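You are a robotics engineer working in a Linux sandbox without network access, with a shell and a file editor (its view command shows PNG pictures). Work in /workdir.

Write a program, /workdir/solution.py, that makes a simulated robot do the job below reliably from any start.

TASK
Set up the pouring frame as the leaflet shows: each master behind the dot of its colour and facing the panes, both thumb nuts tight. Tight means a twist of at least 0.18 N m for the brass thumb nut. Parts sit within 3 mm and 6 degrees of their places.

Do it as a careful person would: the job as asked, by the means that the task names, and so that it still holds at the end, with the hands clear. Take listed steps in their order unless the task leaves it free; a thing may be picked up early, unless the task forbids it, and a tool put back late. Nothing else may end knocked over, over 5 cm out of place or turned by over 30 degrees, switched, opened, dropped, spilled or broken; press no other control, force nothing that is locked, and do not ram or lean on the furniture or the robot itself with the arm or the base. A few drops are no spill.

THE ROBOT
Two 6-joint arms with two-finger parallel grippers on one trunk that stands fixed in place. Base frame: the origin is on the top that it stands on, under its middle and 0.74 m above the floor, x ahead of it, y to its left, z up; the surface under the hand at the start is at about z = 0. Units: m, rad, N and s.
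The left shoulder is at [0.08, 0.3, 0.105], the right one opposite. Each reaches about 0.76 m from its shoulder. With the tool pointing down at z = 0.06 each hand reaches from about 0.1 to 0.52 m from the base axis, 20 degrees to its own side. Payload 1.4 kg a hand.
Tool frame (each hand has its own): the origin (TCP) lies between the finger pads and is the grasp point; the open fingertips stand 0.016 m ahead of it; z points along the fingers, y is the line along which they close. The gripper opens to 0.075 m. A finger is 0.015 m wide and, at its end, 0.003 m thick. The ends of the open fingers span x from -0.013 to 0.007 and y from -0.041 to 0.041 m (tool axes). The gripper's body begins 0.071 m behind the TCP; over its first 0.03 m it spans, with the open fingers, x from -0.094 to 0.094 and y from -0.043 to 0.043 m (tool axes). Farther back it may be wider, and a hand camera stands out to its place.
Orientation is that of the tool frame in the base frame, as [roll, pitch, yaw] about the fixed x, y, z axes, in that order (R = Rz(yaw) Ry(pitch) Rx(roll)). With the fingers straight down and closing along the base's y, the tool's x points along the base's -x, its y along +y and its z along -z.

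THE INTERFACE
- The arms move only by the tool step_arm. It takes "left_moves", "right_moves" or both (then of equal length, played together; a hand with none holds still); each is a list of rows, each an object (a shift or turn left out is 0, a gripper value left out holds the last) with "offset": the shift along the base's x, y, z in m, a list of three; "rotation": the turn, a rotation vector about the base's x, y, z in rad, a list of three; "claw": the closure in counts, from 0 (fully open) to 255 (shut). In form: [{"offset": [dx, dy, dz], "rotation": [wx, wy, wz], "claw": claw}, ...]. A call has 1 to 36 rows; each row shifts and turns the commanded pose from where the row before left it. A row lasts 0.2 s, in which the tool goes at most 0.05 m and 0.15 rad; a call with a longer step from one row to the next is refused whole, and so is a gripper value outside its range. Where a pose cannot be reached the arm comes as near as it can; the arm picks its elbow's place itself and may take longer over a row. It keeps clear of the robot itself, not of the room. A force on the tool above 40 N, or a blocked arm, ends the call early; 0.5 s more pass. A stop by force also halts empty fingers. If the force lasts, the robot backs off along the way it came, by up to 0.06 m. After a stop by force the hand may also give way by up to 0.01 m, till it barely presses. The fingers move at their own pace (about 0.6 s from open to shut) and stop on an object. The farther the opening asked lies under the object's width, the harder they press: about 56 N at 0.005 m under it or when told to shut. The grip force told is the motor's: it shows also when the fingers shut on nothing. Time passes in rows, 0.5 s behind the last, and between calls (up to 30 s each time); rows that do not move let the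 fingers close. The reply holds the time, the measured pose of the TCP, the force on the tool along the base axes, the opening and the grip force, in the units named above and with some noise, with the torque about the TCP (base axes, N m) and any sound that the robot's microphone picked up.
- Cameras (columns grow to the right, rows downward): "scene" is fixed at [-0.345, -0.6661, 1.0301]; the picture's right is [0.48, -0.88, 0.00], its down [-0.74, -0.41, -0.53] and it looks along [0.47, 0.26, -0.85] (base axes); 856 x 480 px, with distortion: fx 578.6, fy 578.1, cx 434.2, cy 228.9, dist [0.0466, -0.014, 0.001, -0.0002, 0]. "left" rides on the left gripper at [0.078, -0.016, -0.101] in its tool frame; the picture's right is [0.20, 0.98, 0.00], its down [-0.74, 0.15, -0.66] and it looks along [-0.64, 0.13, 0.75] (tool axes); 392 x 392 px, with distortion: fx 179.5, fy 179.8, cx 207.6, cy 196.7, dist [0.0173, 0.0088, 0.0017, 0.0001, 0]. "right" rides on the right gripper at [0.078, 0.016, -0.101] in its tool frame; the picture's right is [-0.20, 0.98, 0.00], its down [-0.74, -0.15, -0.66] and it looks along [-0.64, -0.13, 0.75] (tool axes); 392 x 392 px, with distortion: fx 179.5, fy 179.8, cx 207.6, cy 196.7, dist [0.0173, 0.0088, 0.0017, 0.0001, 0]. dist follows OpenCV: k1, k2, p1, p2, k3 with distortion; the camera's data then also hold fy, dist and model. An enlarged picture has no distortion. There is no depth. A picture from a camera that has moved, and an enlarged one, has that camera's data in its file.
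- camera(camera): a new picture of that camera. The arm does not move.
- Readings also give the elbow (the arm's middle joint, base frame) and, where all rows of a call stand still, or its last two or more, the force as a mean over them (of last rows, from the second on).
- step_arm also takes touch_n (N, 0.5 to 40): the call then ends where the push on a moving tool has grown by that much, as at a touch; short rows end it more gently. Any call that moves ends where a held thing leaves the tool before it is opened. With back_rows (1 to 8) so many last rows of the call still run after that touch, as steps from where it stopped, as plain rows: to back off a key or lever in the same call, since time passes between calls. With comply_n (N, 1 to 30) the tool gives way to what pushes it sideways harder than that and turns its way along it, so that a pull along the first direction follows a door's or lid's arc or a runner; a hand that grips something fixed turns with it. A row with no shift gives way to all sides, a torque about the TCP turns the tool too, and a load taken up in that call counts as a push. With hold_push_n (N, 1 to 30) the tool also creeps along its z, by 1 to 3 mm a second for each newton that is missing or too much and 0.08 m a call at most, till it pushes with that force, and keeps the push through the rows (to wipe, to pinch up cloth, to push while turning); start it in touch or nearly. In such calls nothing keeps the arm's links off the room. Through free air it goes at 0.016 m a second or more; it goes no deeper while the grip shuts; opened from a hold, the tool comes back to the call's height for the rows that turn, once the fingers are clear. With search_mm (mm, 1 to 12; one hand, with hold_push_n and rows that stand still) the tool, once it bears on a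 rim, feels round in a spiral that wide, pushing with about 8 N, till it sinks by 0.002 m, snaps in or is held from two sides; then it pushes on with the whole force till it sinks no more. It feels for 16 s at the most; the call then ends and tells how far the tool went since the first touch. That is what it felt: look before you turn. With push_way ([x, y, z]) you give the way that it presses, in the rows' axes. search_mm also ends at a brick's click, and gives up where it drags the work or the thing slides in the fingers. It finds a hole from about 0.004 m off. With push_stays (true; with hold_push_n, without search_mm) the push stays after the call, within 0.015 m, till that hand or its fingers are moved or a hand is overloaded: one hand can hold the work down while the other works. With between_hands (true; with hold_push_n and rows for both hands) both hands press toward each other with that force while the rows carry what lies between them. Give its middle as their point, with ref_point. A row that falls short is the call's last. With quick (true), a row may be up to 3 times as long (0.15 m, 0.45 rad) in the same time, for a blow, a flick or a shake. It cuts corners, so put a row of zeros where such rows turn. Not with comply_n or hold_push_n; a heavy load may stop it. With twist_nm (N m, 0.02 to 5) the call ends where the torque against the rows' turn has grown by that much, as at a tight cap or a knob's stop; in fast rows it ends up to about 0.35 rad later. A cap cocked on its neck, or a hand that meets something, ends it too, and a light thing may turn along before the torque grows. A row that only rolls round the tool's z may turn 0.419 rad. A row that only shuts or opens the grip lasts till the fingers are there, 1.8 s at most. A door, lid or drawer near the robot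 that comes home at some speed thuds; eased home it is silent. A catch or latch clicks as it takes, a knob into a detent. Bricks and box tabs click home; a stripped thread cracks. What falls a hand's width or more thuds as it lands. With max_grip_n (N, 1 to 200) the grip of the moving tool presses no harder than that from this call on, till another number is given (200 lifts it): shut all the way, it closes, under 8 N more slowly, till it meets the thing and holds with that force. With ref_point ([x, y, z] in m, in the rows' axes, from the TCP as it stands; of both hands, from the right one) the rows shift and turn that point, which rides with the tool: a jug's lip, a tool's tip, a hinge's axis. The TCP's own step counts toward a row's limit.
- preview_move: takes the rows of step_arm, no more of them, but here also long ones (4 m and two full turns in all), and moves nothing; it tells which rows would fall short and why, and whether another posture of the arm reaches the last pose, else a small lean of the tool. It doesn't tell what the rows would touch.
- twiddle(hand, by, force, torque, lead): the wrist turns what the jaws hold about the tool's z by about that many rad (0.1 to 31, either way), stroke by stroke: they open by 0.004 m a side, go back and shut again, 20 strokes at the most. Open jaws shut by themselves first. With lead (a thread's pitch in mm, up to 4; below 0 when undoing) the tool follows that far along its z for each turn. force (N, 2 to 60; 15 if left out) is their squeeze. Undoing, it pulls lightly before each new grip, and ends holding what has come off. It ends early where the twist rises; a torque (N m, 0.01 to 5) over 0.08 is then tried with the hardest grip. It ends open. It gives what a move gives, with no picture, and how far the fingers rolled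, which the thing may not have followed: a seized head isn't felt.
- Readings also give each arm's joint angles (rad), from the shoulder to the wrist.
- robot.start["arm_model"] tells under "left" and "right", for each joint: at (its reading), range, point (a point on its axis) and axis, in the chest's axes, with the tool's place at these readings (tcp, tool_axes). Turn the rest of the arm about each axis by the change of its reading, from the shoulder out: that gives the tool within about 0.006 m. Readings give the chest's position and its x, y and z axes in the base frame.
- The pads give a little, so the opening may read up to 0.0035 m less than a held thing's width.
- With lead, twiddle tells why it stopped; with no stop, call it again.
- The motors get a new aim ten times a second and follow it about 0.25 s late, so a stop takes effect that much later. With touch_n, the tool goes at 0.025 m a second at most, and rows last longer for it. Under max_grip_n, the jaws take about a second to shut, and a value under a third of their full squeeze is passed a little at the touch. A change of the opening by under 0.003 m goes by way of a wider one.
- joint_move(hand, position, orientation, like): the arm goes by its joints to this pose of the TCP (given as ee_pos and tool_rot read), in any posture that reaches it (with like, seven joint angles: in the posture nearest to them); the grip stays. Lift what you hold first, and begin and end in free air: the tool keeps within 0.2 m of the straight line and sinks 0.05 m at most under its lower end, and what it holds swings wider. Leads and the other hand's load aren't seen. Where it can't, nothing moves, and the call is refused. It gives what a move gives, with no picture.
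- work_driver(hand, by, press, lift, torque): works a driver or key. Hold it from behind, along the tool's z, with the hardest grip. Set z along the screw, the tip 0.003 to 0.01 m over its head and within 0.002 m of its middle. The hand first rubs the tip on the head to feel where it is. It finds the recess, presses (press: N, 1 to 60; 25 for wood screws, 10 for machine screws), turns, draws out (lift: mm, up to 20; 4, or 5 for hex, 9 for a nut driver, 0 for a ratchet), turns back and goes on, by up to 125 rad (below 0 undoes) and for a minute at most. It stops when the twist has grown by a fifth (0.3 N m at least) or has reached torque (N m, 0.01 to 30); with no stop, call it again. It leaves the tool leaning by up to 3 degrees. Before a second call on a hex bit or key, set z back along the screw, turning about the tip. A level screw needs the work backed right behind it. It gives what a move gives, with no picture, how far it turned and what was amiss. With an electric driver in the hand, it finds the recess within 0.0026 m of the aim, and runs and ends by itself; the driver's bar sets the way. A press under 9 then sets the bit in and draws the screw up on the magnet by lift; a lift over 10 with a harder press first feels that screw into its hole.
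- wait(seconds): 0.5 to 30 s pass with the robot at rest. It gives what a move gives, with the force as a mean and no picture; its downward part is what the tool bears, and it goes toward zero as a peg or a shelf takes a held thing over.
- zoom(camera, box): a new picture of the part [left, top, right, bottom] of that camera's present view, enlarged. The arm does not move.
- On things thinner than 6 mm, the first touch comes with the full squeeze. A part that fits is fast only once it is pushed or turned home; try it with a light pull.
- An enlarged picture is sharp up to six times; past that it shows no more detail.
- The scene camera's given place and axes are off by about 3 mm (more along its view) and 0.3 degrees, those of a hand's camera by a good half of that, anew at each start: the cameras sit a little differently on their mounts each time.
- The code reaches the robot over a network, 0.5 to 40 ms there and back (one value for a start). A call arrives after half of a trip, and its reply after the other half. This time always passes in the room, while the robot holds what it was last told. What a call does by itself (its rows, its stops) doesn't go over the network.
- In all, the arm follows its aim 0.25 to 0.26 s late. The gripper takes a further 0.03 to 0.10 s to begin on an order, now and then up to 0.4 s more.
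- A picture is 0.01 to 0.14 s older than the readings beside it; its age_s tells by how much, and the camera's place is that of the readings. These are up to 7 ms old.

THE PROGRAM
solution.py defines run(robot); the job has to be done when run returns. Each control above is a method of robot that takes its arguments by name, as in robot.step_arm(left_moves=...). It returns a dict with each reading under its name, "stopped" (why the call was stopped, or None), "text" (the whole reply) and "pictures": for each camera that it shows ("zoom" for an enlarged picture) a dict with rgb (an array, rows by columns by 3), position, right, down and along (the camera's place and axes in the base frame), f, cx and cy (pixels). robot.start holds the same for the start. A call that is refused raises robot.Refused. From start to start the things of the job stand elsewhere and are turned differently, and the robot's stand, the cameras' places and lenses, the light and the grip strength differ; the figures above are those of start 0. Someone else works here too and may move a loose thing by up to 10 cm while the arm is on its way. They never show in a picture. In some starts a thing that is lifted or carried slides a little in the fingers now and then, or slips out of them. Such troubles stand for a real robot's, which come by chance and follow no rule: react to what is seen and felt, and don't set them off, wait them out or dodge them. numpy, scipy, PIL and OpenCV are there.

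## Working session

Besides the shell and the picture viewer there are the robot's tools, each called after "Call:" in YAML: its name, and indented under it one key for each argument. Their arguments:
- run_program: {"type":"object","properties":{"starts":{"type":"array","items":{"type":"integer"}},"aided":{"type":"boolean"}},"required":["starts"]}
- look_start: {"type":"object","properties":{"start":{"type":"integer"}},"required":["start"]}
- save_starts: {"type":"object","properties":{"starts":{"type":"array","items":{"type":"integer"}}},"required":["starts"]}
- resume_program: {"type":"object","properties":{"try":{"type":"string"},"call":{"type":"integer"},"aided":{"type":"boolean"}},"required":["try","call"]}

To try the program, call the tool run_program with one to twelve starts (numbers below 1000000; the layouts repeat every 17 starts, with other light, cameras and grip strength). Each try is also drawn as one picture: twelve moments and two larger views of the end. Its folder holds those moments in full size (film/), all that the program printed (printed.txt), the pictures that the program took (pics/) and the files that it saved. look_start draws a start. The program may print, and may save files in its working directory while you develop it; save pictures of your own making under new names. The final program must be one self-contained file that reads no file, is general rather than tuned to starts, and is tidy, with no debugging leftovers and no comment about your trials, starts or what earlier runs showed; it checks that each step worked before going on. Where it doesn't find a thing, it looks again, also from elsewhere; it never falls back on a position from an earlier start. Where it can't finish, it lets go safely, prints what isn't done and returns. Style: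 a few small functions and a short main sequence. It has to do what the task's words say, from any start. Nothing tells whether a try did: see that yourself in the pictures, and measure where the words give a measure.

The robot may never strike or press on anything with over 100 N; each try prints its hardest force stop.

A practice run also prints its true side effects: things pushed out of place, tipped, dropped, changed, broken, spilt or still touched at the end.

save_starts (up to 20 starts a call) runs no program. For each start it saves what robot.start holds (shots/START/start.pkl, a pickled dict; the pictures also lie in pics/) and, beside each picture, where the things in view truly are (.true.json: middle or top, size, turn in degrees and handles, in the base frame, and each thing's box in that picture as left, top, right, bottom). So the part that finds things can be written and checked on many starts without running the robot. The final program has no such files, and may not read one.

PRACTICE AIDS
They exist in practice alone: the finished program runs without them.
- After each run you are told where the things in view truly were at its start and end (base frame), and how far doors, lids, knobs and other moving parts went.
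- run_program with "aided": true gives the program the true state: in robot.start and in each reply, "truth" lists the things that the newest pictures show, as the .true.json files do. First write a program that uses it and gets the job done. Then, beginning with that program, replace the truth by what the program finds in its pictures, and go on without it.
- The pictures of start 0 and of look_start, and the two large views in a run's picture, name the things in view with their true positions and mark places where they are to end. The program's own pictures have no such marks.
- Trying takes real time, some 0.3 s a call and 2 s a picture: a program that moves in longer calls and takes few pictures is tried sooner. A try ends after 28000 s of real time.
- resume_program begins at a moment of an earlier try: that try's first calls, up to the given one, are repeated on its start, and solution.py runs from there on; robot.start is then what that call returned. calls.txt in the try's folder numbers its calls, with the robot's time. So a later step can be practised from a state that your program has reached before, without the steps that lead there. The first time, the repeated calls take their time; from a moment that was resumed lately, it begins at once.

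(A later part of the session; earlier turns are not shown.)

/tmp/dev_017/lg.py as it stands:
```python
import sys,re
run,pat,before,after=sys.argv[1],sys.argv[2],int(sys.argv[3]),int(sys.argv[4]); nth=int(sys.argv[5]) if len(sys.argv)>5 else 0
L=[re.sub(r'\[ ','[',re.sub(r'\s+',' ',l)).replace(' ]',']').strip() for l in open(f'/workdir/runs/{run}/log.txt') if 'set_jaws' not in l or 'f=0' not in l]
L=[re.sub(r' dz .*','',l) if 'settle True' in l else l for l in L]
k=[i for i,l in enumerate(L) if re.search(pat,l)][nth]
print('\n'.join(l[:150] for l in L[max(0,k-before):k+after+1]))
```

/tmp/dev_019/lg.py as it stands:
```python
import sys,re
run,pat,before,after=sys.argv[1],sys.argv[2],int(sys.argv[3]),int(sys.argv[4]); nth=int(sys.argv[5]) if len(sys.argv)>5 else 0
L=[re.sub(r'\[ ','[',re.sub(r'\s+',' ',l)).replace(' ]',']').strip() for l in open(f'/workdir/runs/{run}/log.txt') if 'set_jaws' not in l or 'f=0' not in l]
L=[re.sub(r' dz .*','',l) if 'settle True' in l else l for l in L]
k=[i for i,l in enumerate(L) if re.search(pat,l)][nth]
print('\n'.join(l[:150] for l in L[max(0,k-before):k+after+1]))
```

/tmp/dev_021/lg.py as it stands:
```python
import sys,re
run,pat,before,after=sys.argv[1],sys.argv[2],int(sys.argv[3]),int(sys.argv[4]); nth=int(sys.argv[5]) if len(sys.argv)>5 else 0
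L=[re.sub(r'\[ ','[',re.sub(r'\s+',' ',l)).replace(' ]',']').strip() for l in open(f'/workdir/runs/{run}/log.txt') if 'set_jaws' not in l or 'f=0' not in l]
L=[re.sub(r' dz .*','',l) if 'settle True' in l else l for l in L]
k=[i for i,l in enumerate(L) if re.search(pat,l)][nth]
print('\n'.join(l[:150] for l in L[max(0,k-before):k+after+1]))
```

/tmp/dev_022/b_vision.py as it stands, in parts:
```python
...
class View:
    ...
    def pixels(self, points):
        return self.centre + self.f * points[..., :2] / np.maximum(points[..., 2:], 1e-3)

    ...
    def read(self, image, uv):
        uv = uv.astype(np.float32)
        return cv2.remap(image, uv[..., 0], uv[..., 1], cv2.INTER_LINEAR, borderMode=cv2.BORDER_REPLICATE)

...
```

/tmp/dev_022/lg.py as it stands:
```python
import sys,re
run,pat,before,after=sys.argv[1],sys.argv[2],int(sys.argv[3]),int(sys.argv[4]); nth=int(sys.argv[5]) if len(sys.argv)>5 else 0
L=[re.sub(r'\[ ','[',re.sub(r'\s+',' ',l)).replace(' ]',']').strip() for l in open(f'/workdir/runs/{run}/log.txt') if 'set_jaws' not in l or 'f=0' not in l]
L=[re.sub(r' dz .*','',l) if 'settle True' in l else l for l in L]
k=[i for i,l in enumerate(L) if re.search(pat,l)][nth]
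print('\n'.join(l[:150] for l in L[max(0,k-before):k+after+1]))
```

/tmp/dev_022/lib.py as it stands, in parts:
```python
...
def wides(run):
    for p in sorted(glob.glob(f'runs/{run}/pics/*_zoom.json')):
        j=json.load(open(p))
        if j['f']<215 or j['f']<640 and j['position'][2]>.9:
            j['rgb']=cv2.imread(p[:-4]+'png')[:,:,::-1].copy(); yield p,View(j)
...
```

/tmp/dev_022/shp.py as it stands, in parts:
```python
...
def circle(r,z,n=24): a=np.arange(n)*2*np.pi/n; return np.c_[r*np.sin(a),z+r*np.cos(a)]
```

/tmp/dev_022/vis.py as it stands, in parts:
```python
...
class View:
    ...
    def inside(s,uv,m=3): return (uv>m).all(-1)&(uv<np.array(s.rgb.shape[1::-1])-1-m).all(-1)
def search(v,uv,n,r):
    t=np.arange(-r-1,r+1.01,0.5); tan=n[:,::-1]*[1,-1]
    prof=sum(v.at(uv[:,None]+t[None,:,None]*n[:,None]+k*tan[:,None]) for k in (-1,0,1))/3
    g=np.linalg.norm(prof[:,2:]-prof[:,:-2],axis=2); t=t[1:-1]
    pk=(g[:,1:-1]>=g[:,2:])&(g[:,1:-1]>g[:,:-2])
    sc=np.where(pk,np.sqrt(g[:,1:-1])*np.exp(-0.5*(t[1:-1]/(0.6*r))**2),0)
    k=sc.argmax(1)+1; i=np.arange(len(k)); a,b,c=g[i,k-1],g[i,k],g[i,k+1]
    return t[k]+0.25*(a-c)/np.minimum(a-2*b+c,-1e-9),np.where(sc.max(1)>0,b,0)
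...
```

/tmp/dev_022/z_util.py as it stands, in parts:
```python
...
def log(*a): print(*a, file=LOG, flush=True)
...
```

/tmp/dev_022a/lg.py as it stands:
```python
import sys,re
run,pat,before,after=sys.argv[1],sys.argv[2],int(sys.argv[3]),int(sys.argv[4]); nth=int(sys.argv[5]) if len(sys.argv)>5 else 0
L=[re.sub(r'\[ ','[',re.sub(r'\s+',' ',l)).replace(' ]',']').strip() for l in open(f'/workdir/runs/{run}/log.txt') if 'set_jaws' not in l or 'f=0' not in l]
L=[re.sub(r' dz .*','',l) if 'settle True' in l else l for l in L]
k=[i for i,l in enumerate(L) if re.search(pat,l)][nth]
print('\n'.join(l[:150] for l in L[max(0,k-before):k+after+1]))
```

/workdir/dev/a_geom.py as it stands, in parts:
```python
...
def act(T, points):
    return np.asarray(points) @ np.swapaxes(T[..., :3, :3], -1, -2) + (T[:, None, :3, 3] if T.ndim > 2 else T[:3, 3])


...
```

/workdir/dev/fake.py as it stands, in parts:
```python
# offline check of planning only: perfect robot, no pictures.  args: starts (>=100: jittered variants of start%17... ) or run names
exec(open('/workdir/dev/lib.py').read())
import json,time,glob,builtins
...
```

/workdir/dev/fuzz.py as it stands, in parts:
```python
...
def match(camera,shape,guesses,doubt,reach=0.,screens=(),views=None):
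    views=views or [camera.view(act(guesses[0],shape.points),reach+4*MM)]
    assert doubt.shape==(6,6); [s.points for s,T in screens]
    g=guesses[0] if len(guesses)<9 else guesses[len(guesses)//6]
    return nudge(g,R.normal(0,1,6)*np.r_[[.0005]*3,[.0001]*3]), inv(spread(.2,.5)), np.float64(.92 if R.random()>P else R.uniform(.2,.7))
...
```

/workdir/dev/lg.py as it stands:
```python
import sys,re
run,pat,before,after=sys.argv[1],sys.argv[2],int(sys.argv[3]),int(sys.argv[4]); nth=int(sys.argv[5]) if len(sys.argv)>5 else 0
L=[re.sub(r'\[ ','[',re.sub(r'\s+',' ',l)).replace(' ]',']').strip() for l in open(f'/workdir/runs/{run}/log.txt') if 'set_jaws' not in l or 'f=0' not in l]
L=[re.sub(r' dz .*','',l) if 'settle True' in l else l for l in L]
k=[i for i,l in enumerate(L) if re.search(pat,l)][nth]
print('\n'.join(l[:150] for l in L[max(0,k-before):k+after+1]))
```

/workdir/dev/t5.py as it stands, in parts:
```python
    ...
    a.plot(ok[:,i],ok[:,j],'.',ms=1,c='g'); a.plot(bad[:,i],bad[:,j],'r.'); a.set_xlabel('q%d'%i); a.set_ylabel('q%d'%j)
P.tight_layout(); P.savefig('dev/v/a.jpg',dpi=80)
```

View /workdir/runs/023_start60/film.png

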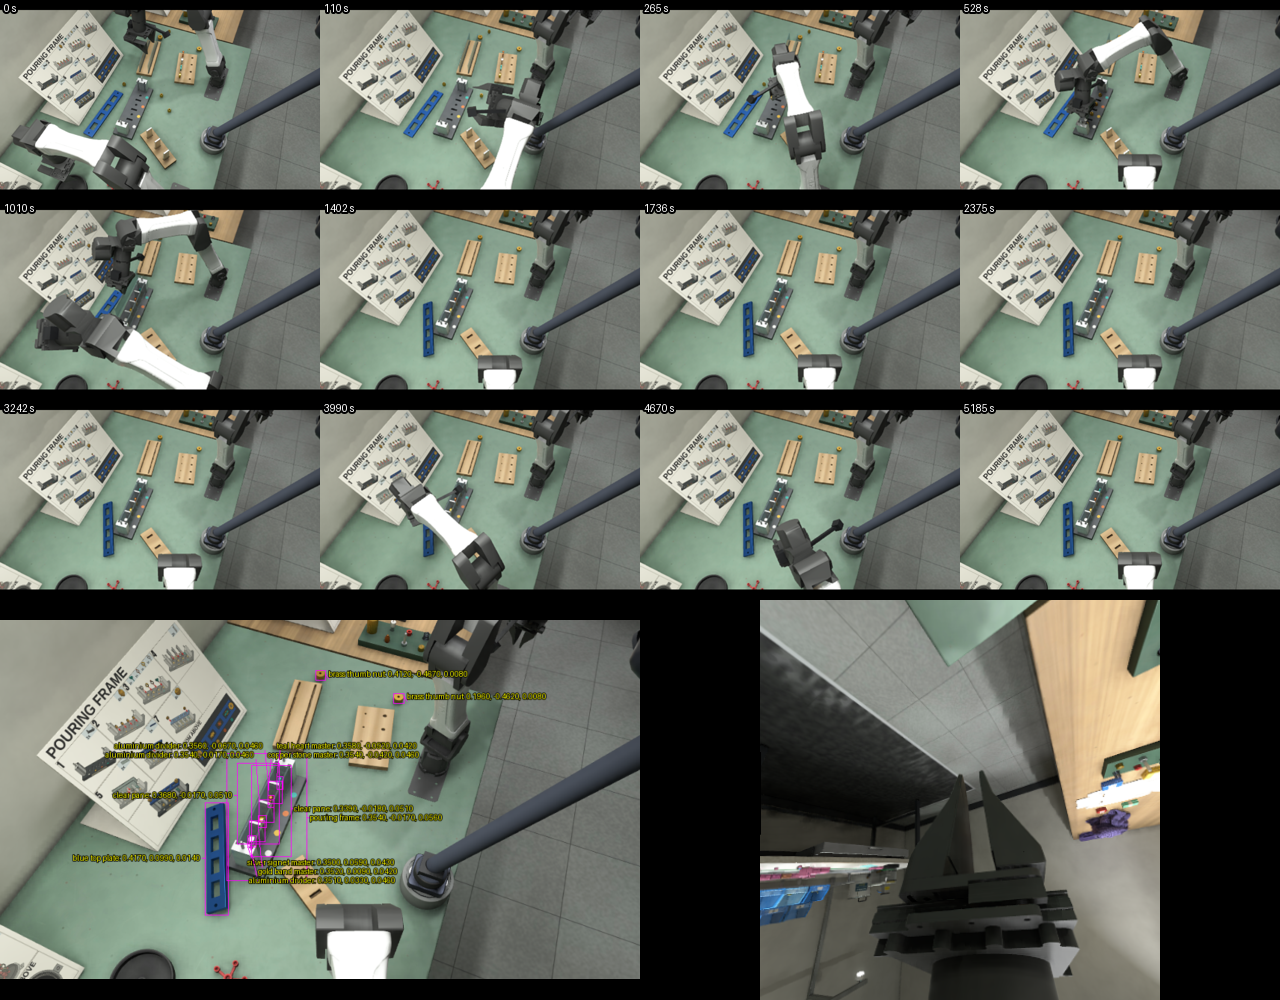

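```bash
cd /workdir; cat > dev/sl2.py <<'EOF'
import re,glob
N=0
for d in sorted(glob.glob('runs/01[6-9]_*')+glob.glob('runs/02[0-9]_*')):
    try: L=open(d+'/log.txt').read().split('\n')
    except: continue
    cur=None; out=[]
    for i,l in enumerate(L):
        if l.startswith('== ') and '[' in l: cur=dict(name=l.split()[1],i=i,dev=0,ev=[],held=0,t=None,head=l); out.append(cur)
        if not cur: continue
        if 'DEV DROP' in l: cur['dev']=1
        m=re.match(r'\s+settle \w+ t=(\d+)',l)
        if m and not cur['held']: cur['t']=int(m[1])
        if 'set_jaws 0.0' in l: cur['held']=1
        if 'locate_load' in l or 'locate_load' in L[min(i+1,len(L)-1)]:
            m=re.match(r'\s+#\d+ \w+ \w+ met ([\d.]+) \[(.*?)\]',l)
            if m:
                v=list(map(float,m[2].split()))
                if float(m[1])>.6 and (max(map(abs,v[3:]))>3 or max(map(abs,v[:3]))>5): cur['ev'].append('slid%s'%v)
            m=re.search(r'true-believed \[(.*?)\] tilt (\d+)',l)
            if m:
                v=list(map(float,m[1].split()))
                if 3.5<max(map(abs,v))<30: cur['ev'].append('err%s'%[round(x) for x in v])
        if 'left the tool' in l and 'STOP' in l and not cur['dev']: cur['ev'].append('OUT '+re.search(r'row \d+',l)[0]+' after:'+L[i-1].strip()[:28])
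        if 'slipped out' in l and not cur['dev']: cur['ev'].append('SLIP t+%s %s'%(round(float(l.split()[-1])-cur['t']) if cur['t'] and l.split()[-1][0].isdigit() else '?',l.split(' in ')[-1].split()[0]))
    for k,c in enumerate(out):
        N+=1
        if c['ev'] and not c['dev'] and ('lean' not in c['head'] or int(c['head'].split('lean ')[1].split()[0])<46): print(d[5:].replace('_start',':'),k+1,c['name'],' | '.join(dict.fromkeys(c['ev']))[:190])
print(N)
EOF
python3 dev/sl2.py
```

```text
016:19 8 copper err[-1, -2, -4]
016:19 17 pane slid[3.75, -0.14, -0.33, -0.01, 4.74, -2.6]
016:24 1 former err[-4, 0, 0]
016:30 2 former err[4, 1, 0]
016:30 5 silver err[0, -9, -1] | err[-1, 9, 2] | err[-1, 9, 1]
016:32 10 divider err[1, -2, -4] | err[2, 0, -4] | slid[1.77, -0.1, -0.16, 0.15, 3.11, 0.5] | err[3, 0, -4] | err[2, -2, -4]
016:32 15 plate OUT row 9 after:put_in frame [ 0.  0. 86.] | SLIP t+7 move | SLIP t+8 empty_hands | SLIP t+9 empty_hands
017:2 2 former SLIP t+10 move | OUT row 1 after:TRUTH brass sprue former [0.
017:34 4 former err[-2, 0, -4]
017:34 11 divider slid[1.2, -0.1, -0.3, -0.8, -4.3, 6.6]
017:34 13 pane slid[-0.4, -0.3, -0.0, -0.0, -6.1, 7.2] | err[2, -4, -1]
017:34 14 pane slid[4.9, -0.3, -0.1, -0.5, 1.6, -4.6] | err[-2, -6, -6] | slid[1.9, -0.0, -0.3, -0.4, 2.1, -3.1] | slid[1.9, 0.0, -0.3, -0.3, 2.1, -3.4] | slid[2.0, 0.2, -0.4, -0.6, 2.2, -3.6] | slid[2.1, 
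017:34 15 plate slid[-13.0, 0.6, -0.5, -0.4, -1.8, 7.2] | slid[-11.0, -0.4, 0.2, 0.1, -1.4, 8.5] | err[-4, 0, 6] | slid[-11.1, -0.1, -0.2, -0.0, -1.2, 6.8]
017:35 4 former OUT row 15 after:put_in frame [ 0. 75.  9.] | SLIP t+8 move
017:37 2 former err[4, 1, -1]
017:37 4 former err[2, 4, -1]
017:37 6 gold err[-1, -1, -5]
017:37 7 copper slid[0.7, -7.6, 0.2, 8.4, -0.1, -0.6]
017:37 12 pane err[5, 4, 1]
017:37 13 pane slid[-3.7, 0.6, -0.3, -0.7, -6.3, -6.0] | err[2, 7, 5] | slid[3.4, -0.6, 0.2, 0.5, 4.3, 6.3] | err[-1, 3, 5] | slid[4.5, -0.6, 0.4, 0.4, 6.0, 6.9] | err[-1, 4, 7] | err[-1, 4, 6] | slid[14.7
017:41 9 divider slid[1.3, 0.0, 0.2, 0.5, -1.6, 6.0] | err[-1, 5, -5] | err[4, 0, -4] | err[3, 0, -4] | err[3, 1, -5] | err[4, 1, -4] | err[4, 1, -3] | err[4, 1, -5] | err[3, 1, -4]
017:47 4 former err[5, 3, -4]
017:47 8 teal slid[-11.4, -0.1, 0.0, -0.0, -4.4, 2.5]
017:5 15 nut OUT row 8 after:put_in frame [  0.  109.  10 | SLIP t+6 move
017:50 5 former slid[0.4, 8.1, -0.1, -4.6, -0.4, 4.2]
017:50 7 gold slid[-9.6, -0.4, -0.0, 0.3, -6.8, 2.4]
017:50 10 divider err[4, 0, 1]
017:50 13 pane slid[-8.5, -0.5, 0.7, -0.1, -9.3, -4.4] | err[0, -3, 4] | err[-1, -6, 21] | err[0, -6, 21] | slid[15.5, -1.1, -0.1, 0.9, 10.4, 26.9] | err[0, -4, -3] | err[-1, -4, -4] | err[-1, -8, 19] | sl
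017:9 4 former err[-1, 1, -5]
017:9 14 nut err[1, 3, -6]
019:34 2 former err[-5, 2, -3]
019:34 5 former SLIP t+4 pick | OUT row 1 after:TRUTH brass sprue former [0.
019:37 1 former err[6, 1, -1]
019:37 2 former err[5, 2, -1]
019:37 5 silver err[-3, -5, -11]
019:37 7 copper err[4, 5, 3]
019:37 13 pane err[-1, 3, 8] | err[1, 3, 9]
019:37 16 nut err[1, -4, 1] | err[2, -4, 0]
019:47 4 former err[4, 2, 0]
019:47 9 divider slid[-0.4, 0.0, 0.1, -0.5, -3.7, 2.1]
019:47 13 pane err[1, 5, 2]
019:48 9 silver err[-4, 0, 0]
019:48 15 divider OUT row 30 after:put_in frame [  0. -50.   6. | SLIP t+11 move
019:50 6 gold slid[-9.3, -0.1, 0.1, 0.2, -6.4, 3.0]
019:53 7 gold slid[-10.8, 0.4, -0.0, -0.4, -7.6, 2.7] | slid[-12.9, -0.1, 0.1, -0.1, -8.4, 0.0]
021:0 3 former slid[1.8, -7.4, -0.1, 4.8, 0.3, 1.6] | slid[2.3, -7.6, -0.1, 5.5, 0.2, 1.8] | slid[1.6, -3.9, -0.0, 3.1, 0.3, 1.2] | slid[0.3, -7.3, -0.0, 5.2, -0.1, 1.7]
021:0 4 former slid[0.5, -4.0, -0.2, 3.5, -0.2, 0.2]
021:0 9 former slid[1.2, -13.5, 0.1, 5.0, -0.4, 1.7] | slid[-0.1, -14.9, -0.0, 4.0, -0.3, 1.6] | slid[0.6, -20.7, -0.0, -4.5, 0.5, -0.5] | slid[0.7, -19.4, -0.0, -5.5, 0.5, -0.7] | slid[0.8, -19.1, 0.0, -5
021:2 13 divider slid[0.9, 0.7, 0.4, 0.2, 4.3, -0.0] | err[-1, 7, -8] | slid[1.0, 0.3, 0.6, 0.8, 4.0, 0.4] | err[9, 1, -9] | slid[1.4, 0.3, 0.5, 0.8, 4.7, 0.6] | err[10, 1, -8] | slid[0.6, 0.5, 0.6, 0.6, 3.4
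021:4 4 former err[-4, -4, -1]
021:4 13 teal err[-4, 0, -1] | err[-4, 0, 0]
021:5 1 former err[4, 1, -1]
021:9 17 teal slid[-2.6, 0.4, -0.0, -0.7, -1.9, -9.4] | err[0, 3, -4] | err[0, 2, -4]
023:11 6 former err[6, 1, 0]
023:60 3 former err[-4, 2, 1]
023:60 15 plate slid[-0.4, -0.3, -0.0, 0.2, -0.2, -6.6] | OUT row 7 after:put_in frame [ 0.  0. 86.] | SLIP t+6 move
023:63 13 pane OUT row 1 after:put_in frame [14.4  0.  16.  | SLIP t+5 move
023:65 4 former err[0, 4, 0]
023:65 7 gold slid[-2.6, -0.0, 0.0, 0.1, -3.1, 1.7]
023:65 10 divider slid[0.9, -0.1, -0.1, 0.5, -1.7, 4.4]
023:66 10 divider err[1, -4, 0]
023:68 2 former err[-5, 3, -1]
023:68 13 pane err[-4, -2, 1]
023:68 14 plate slid[3.8, 0.1, -0.1, -0.1, 0.4, -3.8] | slid[3.8, 0.1, -0.0, -0.1, 0.4, -3.8]
023:71 1 former err[6, 0, -2]
023:71 2 former err[6, 4, -2]
023:71 4 former err[2, 4, -1]
023:71 5 silver err[-2, -2, -5]
023:71 7 gold err[6, 2, -2]
023:71 13 divider slid[-0.8, 0.0, -0.2, 0.3, -2.9, 4.5]
023:71 17 nut err[4, 4, -1] | OUT row 10 after:put_in frame [   0.  -109.   | SLIP t+7 move
023:71 18 nut err[5, 2, -1]
023:71 19 nut err[5, 2, 1] | err[1, -4, 1] | err[2, -4, 1]
718
```

```bash
cd /workdir; python3 dev/lg.py 023_start11 'DEV DROP silver' 0 400 | grep -v "^   #.*met 0\.[0-4]" | cut -c1-120 | head -50; python3 dev/lg.py 023_start11 'DEV DROP silver' 0 2000 | grep -c "#"; grep -n "at \[ *\(19\|20\|21\).\. *2[234].\. " runs/023_start11/log.txt | tail -12 | cut -c1-120
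```

```text
!! DEV DROP silver [393. 189. 162.] t 796.3
NOTE {'heard': 'thud'}
!! TROUBLE the silver slipped out of the fingers in set_jaws t 798.1
TRUTH silver signet master [0.199, 0.231, 0.004] 85 87.0
#137 right MASTER_BOARD met 0.99 [0.2 0.1 -0. -1.7 1.3 -0.3] at [280. -66. 6.]
#138 right silver met 0.05 [0.7 5.2 0.5 0.4 -0.1 0.1] at [310. -86. 33.]
#139 right MASTER_BOARD met 0.91 [-0.1 0.2 -0.3 1.5 -1.9 -0.3] at [282. -68. 6.]
#140 right silver met 0.10 [0.3 -4.1 -0.7 -0.3 -0. 0.1] at [307. -88. 33.]
#141 right MASTER_BOARD met 0.91 [0.2 -0.1 0.3 -2.2 1.4 -0.3] at [279. -66. 6.]
#142 right silver met 0.07 [-0.8 2.7 -1.2 0. 0.1 0.1] at [308. -86. 33.]
#143 right MASTER_BOARD met 0.99 [-0. 0. 0.1 1.1 0.3 -0.4] at [280. -66. 6.]
#144 right silver met 0.04 [-0. -0.6 0.5 -0. 0. -0.] at [308. -86. 33.]
#145 left silver met 0.00 tilt 87 at [372. 189. 4.]
#146 left silver met 0.00 tilt 115 at [371. 192. 8.]
#147 left silver met 0.00 tilt 90 at [372. 194. 9.]
#148 left silver met 0.14 tilt 116 at [378. 195. 11.]
#149 left silver met 0.29 tilt 113 at [376. 175. 16.]
#150 left silver met 0.17 tilt 87 at [368. 196. 19.]
#151 left silver met 0.16 tilt 90 at [368. 194. 19.]
#152 left silver met 0.17 tilt 115 at [385. 192. 29.]
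#153 left silver met 0.16 tilt 116 at [375. 204. 26.]
#154 left silver met 0.19 tilt 112 at [372. 187. 28.]
#155 left silver met 0.14 tilt 87 at [395. 141. 25.]
#156 left silver met 0.13 tilt 115 at [393. 163. 24.]
#157 left silver met 0.16 tilt 115 at [390. 140. 34.]
#158 left silver met 0.30 tilt 45 at [385. 152. 37.]
#159 left silver met 0.18 tilt 67 at [392. 141. 31.]
#160 left silver met 0.00 tilt 86 at [376. 151. 1.]
#161 left silver met 0.42 tilt 115 at [377. 149. 8.]
#162 left silver met 0.00 tilt 89 at [376. 152. 7.]
#163 left silver met 0.36 tilt 114 at [382. 147. 11.]
#164 left silver met 0.42 tilt 117 at [379. 150. 10.]
#165 left silver met 0.00 tilt 87 at [341. 173. 4.]
#166 left silver met 0.19 tilt 48 at [340. 160. 26.]
#167 left silver met 0.78 tilt 117 at [353. 173. 12.]
#168 left silver met 0.90 tilt 90 at [339. 174. 12.]
#169 left silver met 0.71 tilt 117 at [329. 170. 11.]
#170 left silver met 0.29 tilt 87 at [329. 182. 19.]
#171 left silver met 0.17 tilt 71 at [337. 160. 33.]
#172 left silver met 0.36 tilt 44 at [340. 181. 38.]
#173 left silver met 0.33 tilt 91 at [355. 180. 27.]
#174 left silver met 0.45 tilt 43 at [340. 180. 36.]
#175 left silver met 0.00 tilt 87 at [329. 214. 4.]
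#176 left silver met 0.39 tilt 43 at [343. 201. 23.]
#177 left silver met 0.59 tilt 43 at [340. 203. 23.]
#178 left silver met 0.00 tilt 89 at [333. 223. 11.]
#179 left silver met 0.00 tilt 113 at [337. 216. 12.]
#180 left silver met 0.19 tilt 85 at [373. 126. 20.]
#181 left silver met 0.21 tilt 116 at [403. 123. 34.]
#182 left silver met 0.18 tilt 115 at [392. 135. 26.]
1456
```

```bash
cd /workdir; cat > dev/q1.py <<'EOF'
exec(open('/workdir/dev/lib.py').read())
run=sys.argv[1]; P=np.array(list(map(float,sys.argv[2:5])))/1e3; after=int(sys.argv[5]); out=[]
for p,v in wides(run):
    n=int(os.path.basename(p).split('_')[0])
    if n<after: continue
    uv=v.pixels(act(inv(v.T),P))
    if v.inside(uv) and act(inv(v.T),P)[2]>0:
        im=cv2.resize(v.rgb[:,:,::-1].copy(),(480,480) if v.f<215 else (856,480)); k=480/v.rgb.shape[0]
        cv2.circle(im,tuple((uv*k).astype(int)),35,(0,0,255),1); cv2.putText(im,str(n),(5,20),0,.7,(0,0,255),2); out.append(im)
print(len(out)); hand=[i for i in out if i.shape[1]==480][:3]; sc=[i for i in out if i.shape[1]>480][:1]
rows=[np.hstack(hand+[np.zeros((480,480,3),np.uint8)]*(3-len(hand)))]+[np.hstack([s,np.zeros((480,1440-856,3),np.uint8)]) for s in sc]
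cv2.imwrite('dev/v/a.jpg',np.vstack(rows))
EOF
ls runs/023_start11/pics | wc -l; grep -n "79[5-9]\.[0-9] s\|80[0-5]\.[0-9] s" runs/023_start11/calls.txt | head -3; ls runs/023_start11/pics | sed -n '1,6p;600,604p'; python3 dev/q1.py 023_start11 199 231 4 400
```

```text
906
364:364 796.3 s step_arm
365:365 797.2 s step_arm
366:366 798.1 s step_arm
000_left.json
000_left.png
000_right.json
000_right.png
000_scene.json
000_scene.png
630_zoom.png
631_zoom.json
631_zoom.png
632_zoom.json
632_zoom.png
8
```

View /workdir/dev/v/a.jpg

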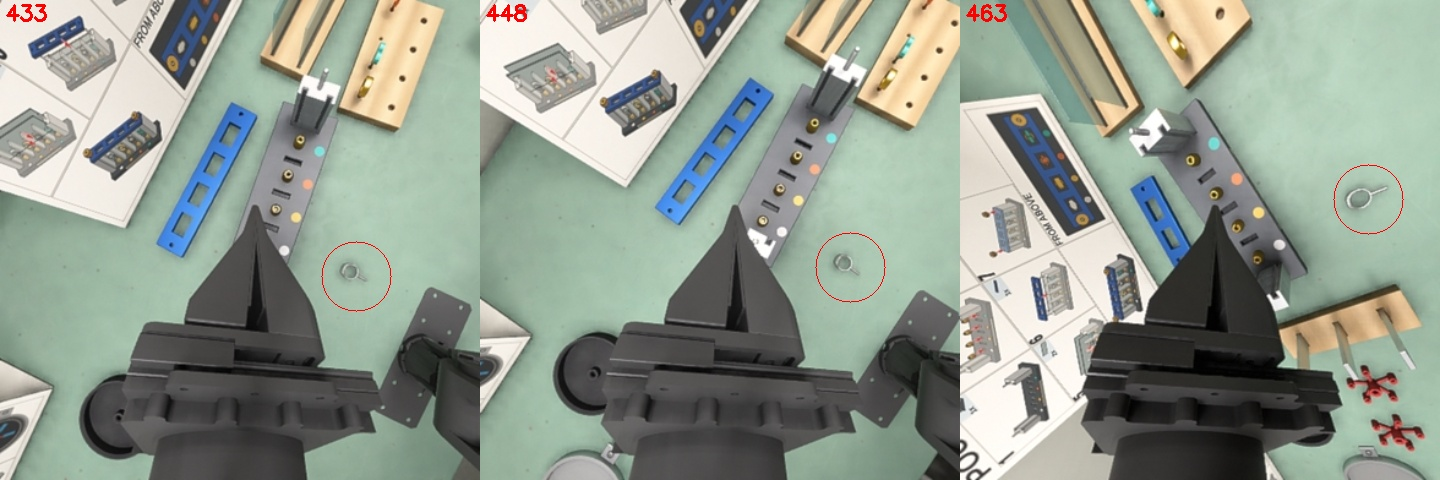

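```bash
cd /workdir; python3 dev/lg.py 023_start71 'frame is not where' 14 12 | cut -c1-125; echo; grep -n "TRUTH\|!!\|found\|check_frame" runs/023_start10/log.txt | cut -c1-110 | tail -32; python3 dev/lg.py 023_start10 'does not go in' 24 0 | cut -c1-130
```

```text
#130 right silver met 0.73 [-1.2 -0.4 0.7 -0.2 0.1 0.3] at [342. 150. 50.]
confirm silver true-believed [-0.27 0.67 0.09] tilt 0 span 41/41.4 at [-0. 76. 43.] mytilt 1.3
== gold [0.33 -0.14 0.01] right lean 15 w 9 at [0. 0. 33.] t 663.1
#131 right MASTER_BOARD met 1.00 [0.1 0. -0.1 0.3 -0.2 -0.7] at [306. -202. 6.]
settle True t=676 miss [-0.1 -0. 0. -0.1 0.3 -0.8]
#132 right MASTER_BOARD met 1.00 [-0. -0. 0. 0. 0. 0.2] at [306. -202. 6.]
settle True t=677 miss [-0.1 -0.1 0. -0. 0.2 -0.9]
settle True t=680 miss [0.1 -0.1 0. 0.4 -0.5 0.4]
set_jaws 0.0 -> 8.4 f=57
#133 right gold met 0.87 [1.7 0.7 0.1 -0.6 0.7 0.9] at [328. -138. 84.]
locate_load gold true-believed [1.55 2.02 -0.68] tilt 2 span 40/40.3 at [-0. -213. 77.]
put_in frame [0. 25. 22.]
NOTE {'right hand out of reach, approached as far as the arm can': 'row 13 (row 13: joint 4 at its end (1 is at the shoulder)
#134 right FRAME met 0.30 [-0.3 0.1 -0.2 -7.7 -7.2 -0.2] at [329. 69. 17.]
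!! TROUBLE the frame is not where it was seen in put_in t 686.9
push lag [0.2 0.2 -2.5] on frame [2.32 23.46 64.13]
put_in master board [24.2 66. 5.]
#135 right MASTER_BOARD met 0.98 [0.1 -0. 0. -0.3 0.2 -0.3] at [306. -201. 6.]
#136 right gold met 0.93 [1.8 0.7 0.1 -0.6 0.7 0.9] at [328. -134. 81.]
locate_load gold true-believed [2.72 1.34 -1.1] tilt 2 span 40/40.3 at [0. -209. 73.]
settle True t=694 miss [-0.1 0. 0.2 0.6 -0.2 0.2]
#137 right MASTER_BOARD met 0.99 [0.1 -0. -0.1 0.1 -0.7 -0.4] at [306. -202. 6.]
#138 right gold met 0.74 [1.2 0.5 0.1 -0.5 0.7 1.] at [330. -135. 53.]
#139 right gold met 0.85 [2.1 0.6 0. -0.7 0.3 1.7] at [330. -136. 54.]
locate_load gold true-believed [1.8 1.62 -0.34] tilt 2 span 40/40.3 at [2. -210. 45.]
settle True t=698 miss [-0. -0.1 0. 0. 0. -0.5]
push lag [1.18 -0. 3.96] on frame [3.52 -210.35 13.74]

2733:  TRUTH brass sprue former [0.22, 0.17, 0.008] 90 -161.0
2735:  TRUTH brass sprue former [0.367, 0.19, 0.023] 84 70.0
2736:  TRUTH brass sprue former [0.22, 0.17, 0.008] 90 -161.0
2737:  TRUTH brass sprue former [0.367, 0.19, 0.023] 84 70.0
2738:  TRUTH brass sprue former [0.22, 0.17, 0.008] 90 -161.0
2739:  TRUTH brass sprue former [0.367, 0.19, 0.023] 84 70.0
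2740:  TRUTH brass sprue former [0.22, 0.17, 0.008] 90 -161.0
2741:  TRUTH brass sprue former [0.367, 0.19, 0.023] 84 70.0
2742:  TRUTH brass sprue former [0.22, 0.17, 0.008] 90 -161.0
2743:  TRUTH brass sprue former [0.367, 0.19, 0.023] 84 70.0
2744:  TRUTH brass sprue former [0.22, 0.17, 0.008] 90 -161.0
2746:  TRUTH brass sprue former [0.367, 0.19, 0.023] 84 70.0
2747:  TRUTH brass sprue former [0.22, 0.17, 0.008] 90 -161.0
2749:  TRUTH brass sprue former [0.367, 0.19, 0.023] 84 70.0
2750:  TRUTH brass sprue former [0.22, 0.17, 0.008] 90 -161.0
2751:  TRUTH brass sprue former [0.367, 0.19, 0.023] 84 70.0
2752:  TRUTH brass sprue former [0.22, 0.17, 0.008] 90 -161.0
2753:  TRUTH brass sprue former [0.367, 0.19, 0.023] 84 70.0
2754:  TRUTH brass sprue former [0.22, 0.17, 0.008] 90 -161.0
2756:  TRUTH brass sprue former [0.367, 0.19, 0.023] 84 70.0
2757:  TRUTH brass sprue former [0.22, 0.17, 0.008] 90 -161.0
2758:  TRUTH brass sprue former [0.367, 0.19, 0.023] 84 70.0
2759:  TRUTH brass sprue former [0.22, 0.17, 0.008] 90 -161.0
2760:  TRUTH brass sprue former [0.367, 0.19, 0.023] 84 70.0
2761:  TRUTH brass sprue former [0.22, 0.17, 0.008] 90 -161.0
2763:  TRUTH brass sprue former [0.367, 0.19, 0.023] 84 70.0
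2764:  TRUTH brass sprue former [0.22, 0.17, 0.008] 90 -161.0
2765:  TRUTH brass sprue former [0.371, 0.194, 0.024] 86 74.0
2766:  TRUTH brass sprue former [0.22, 0.17, 0.008] 90 -161.0
2878:!! TROUBLE the former does not go in in put_in t 2128.2
2889:  TRUTH brass sprue former [0.221, 0.164, 0.008] 90 -161.0
2891:  found former 0.80 (array([211., 174.,   9.]), 89)
locate_load former true-believed [2.27 -3.65 -2.82] tilt 8 span 24/22.9 at [4. -75. 36.]
settle True t=2100 miss [-0. 0. -0. 0.2 -0.3 -0.5]
push lag [4.18 -1.12 8.31] on frame [5.7 -77.49 17.78]
push lag [-0.8 0.95 -3.16] on frame [-0.23 -74.72 27.8]
#2026 left FRAME met 0.76 [0.2 -0.2 0.3 0.6 -1. -0.3] at [350. 197. 17.]
#2027 left FORMER met 0.86 [-0.1 0.1 -0. -0.2 -0.1 0.2] at [354. 119. 38.]
locate_load former true-believed [2.96 -4.07 -1.68] tilt 8 span 25/22.9 at [0. -77. 39.]
settle True t=2108 miss [0.2 0.1 -0.1 0.1 0.1 -0.6]
#2028 left FRAME met 0.75 [0.2 -0.1 0.2 0.5 -1.1 -0.5] at [350. 197. 17.]
#2029 left FORMER met 0.96 [-0.3 0.8 -0. -0.4 -0.1 0.3] at [352. 118. 35.]
locate_load former true-believed [3.6 -3.5 -2.47] tilt 8 span 25/22.8 at [-2. -79. 35.]
settle True t=2110 miss [-0. 0. -0.1 -0.2 0.2 -0.6]
push lag [5.03 -1.8 8.11] on frame [2.96 -79.97 17.57]
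push lag [0.28 0.85 -5.5] on frame [-2.89 -76.5 25.61]
#2030 left FRAME met 0.76 [0.2 -0.2 0.2 0.6 -1. -0.1] at [350. 197. 17.]
#2031 left FORMER met 0.96 [-0.6 0.1 -0. -0.1 -0.1 0.2] at [352. 119. 36.]
locate_load former true-believed [3.08 -3.58 -2.2] tilt 9 span 25/23.0 at [-2. -77. 36.]
settle True t=2122 miss [0.1 0.4 -0. -0.7 0.5 -1.]
#2032 left FRAME met 0.76 [0.3 -0.1 0.3 0.2 -0.9 -0.] at [350. 197. 17.]
#2033 left FORMER met 0.93 [-0.6 1.2 0. -1. -0.3 0.4] at [357. 124. 35.]
locate_load former true-believed [2.31 -4.22 -1.92] tilt 8 span 25/22.8 at [4. -73. 35.]
settle True t=2125 miss [-0. -0.1 -0.1 0.3 -0.1 0.3]
push lag [3.77 -3.19 7.63] on frame [7.09 -75.63 17.99]
push lag [-0.58 1.29 -1.8] on frame [2.06 -70.66 29.3]
!! TROUBLE the former does not go in in put_in t 2128.2
```

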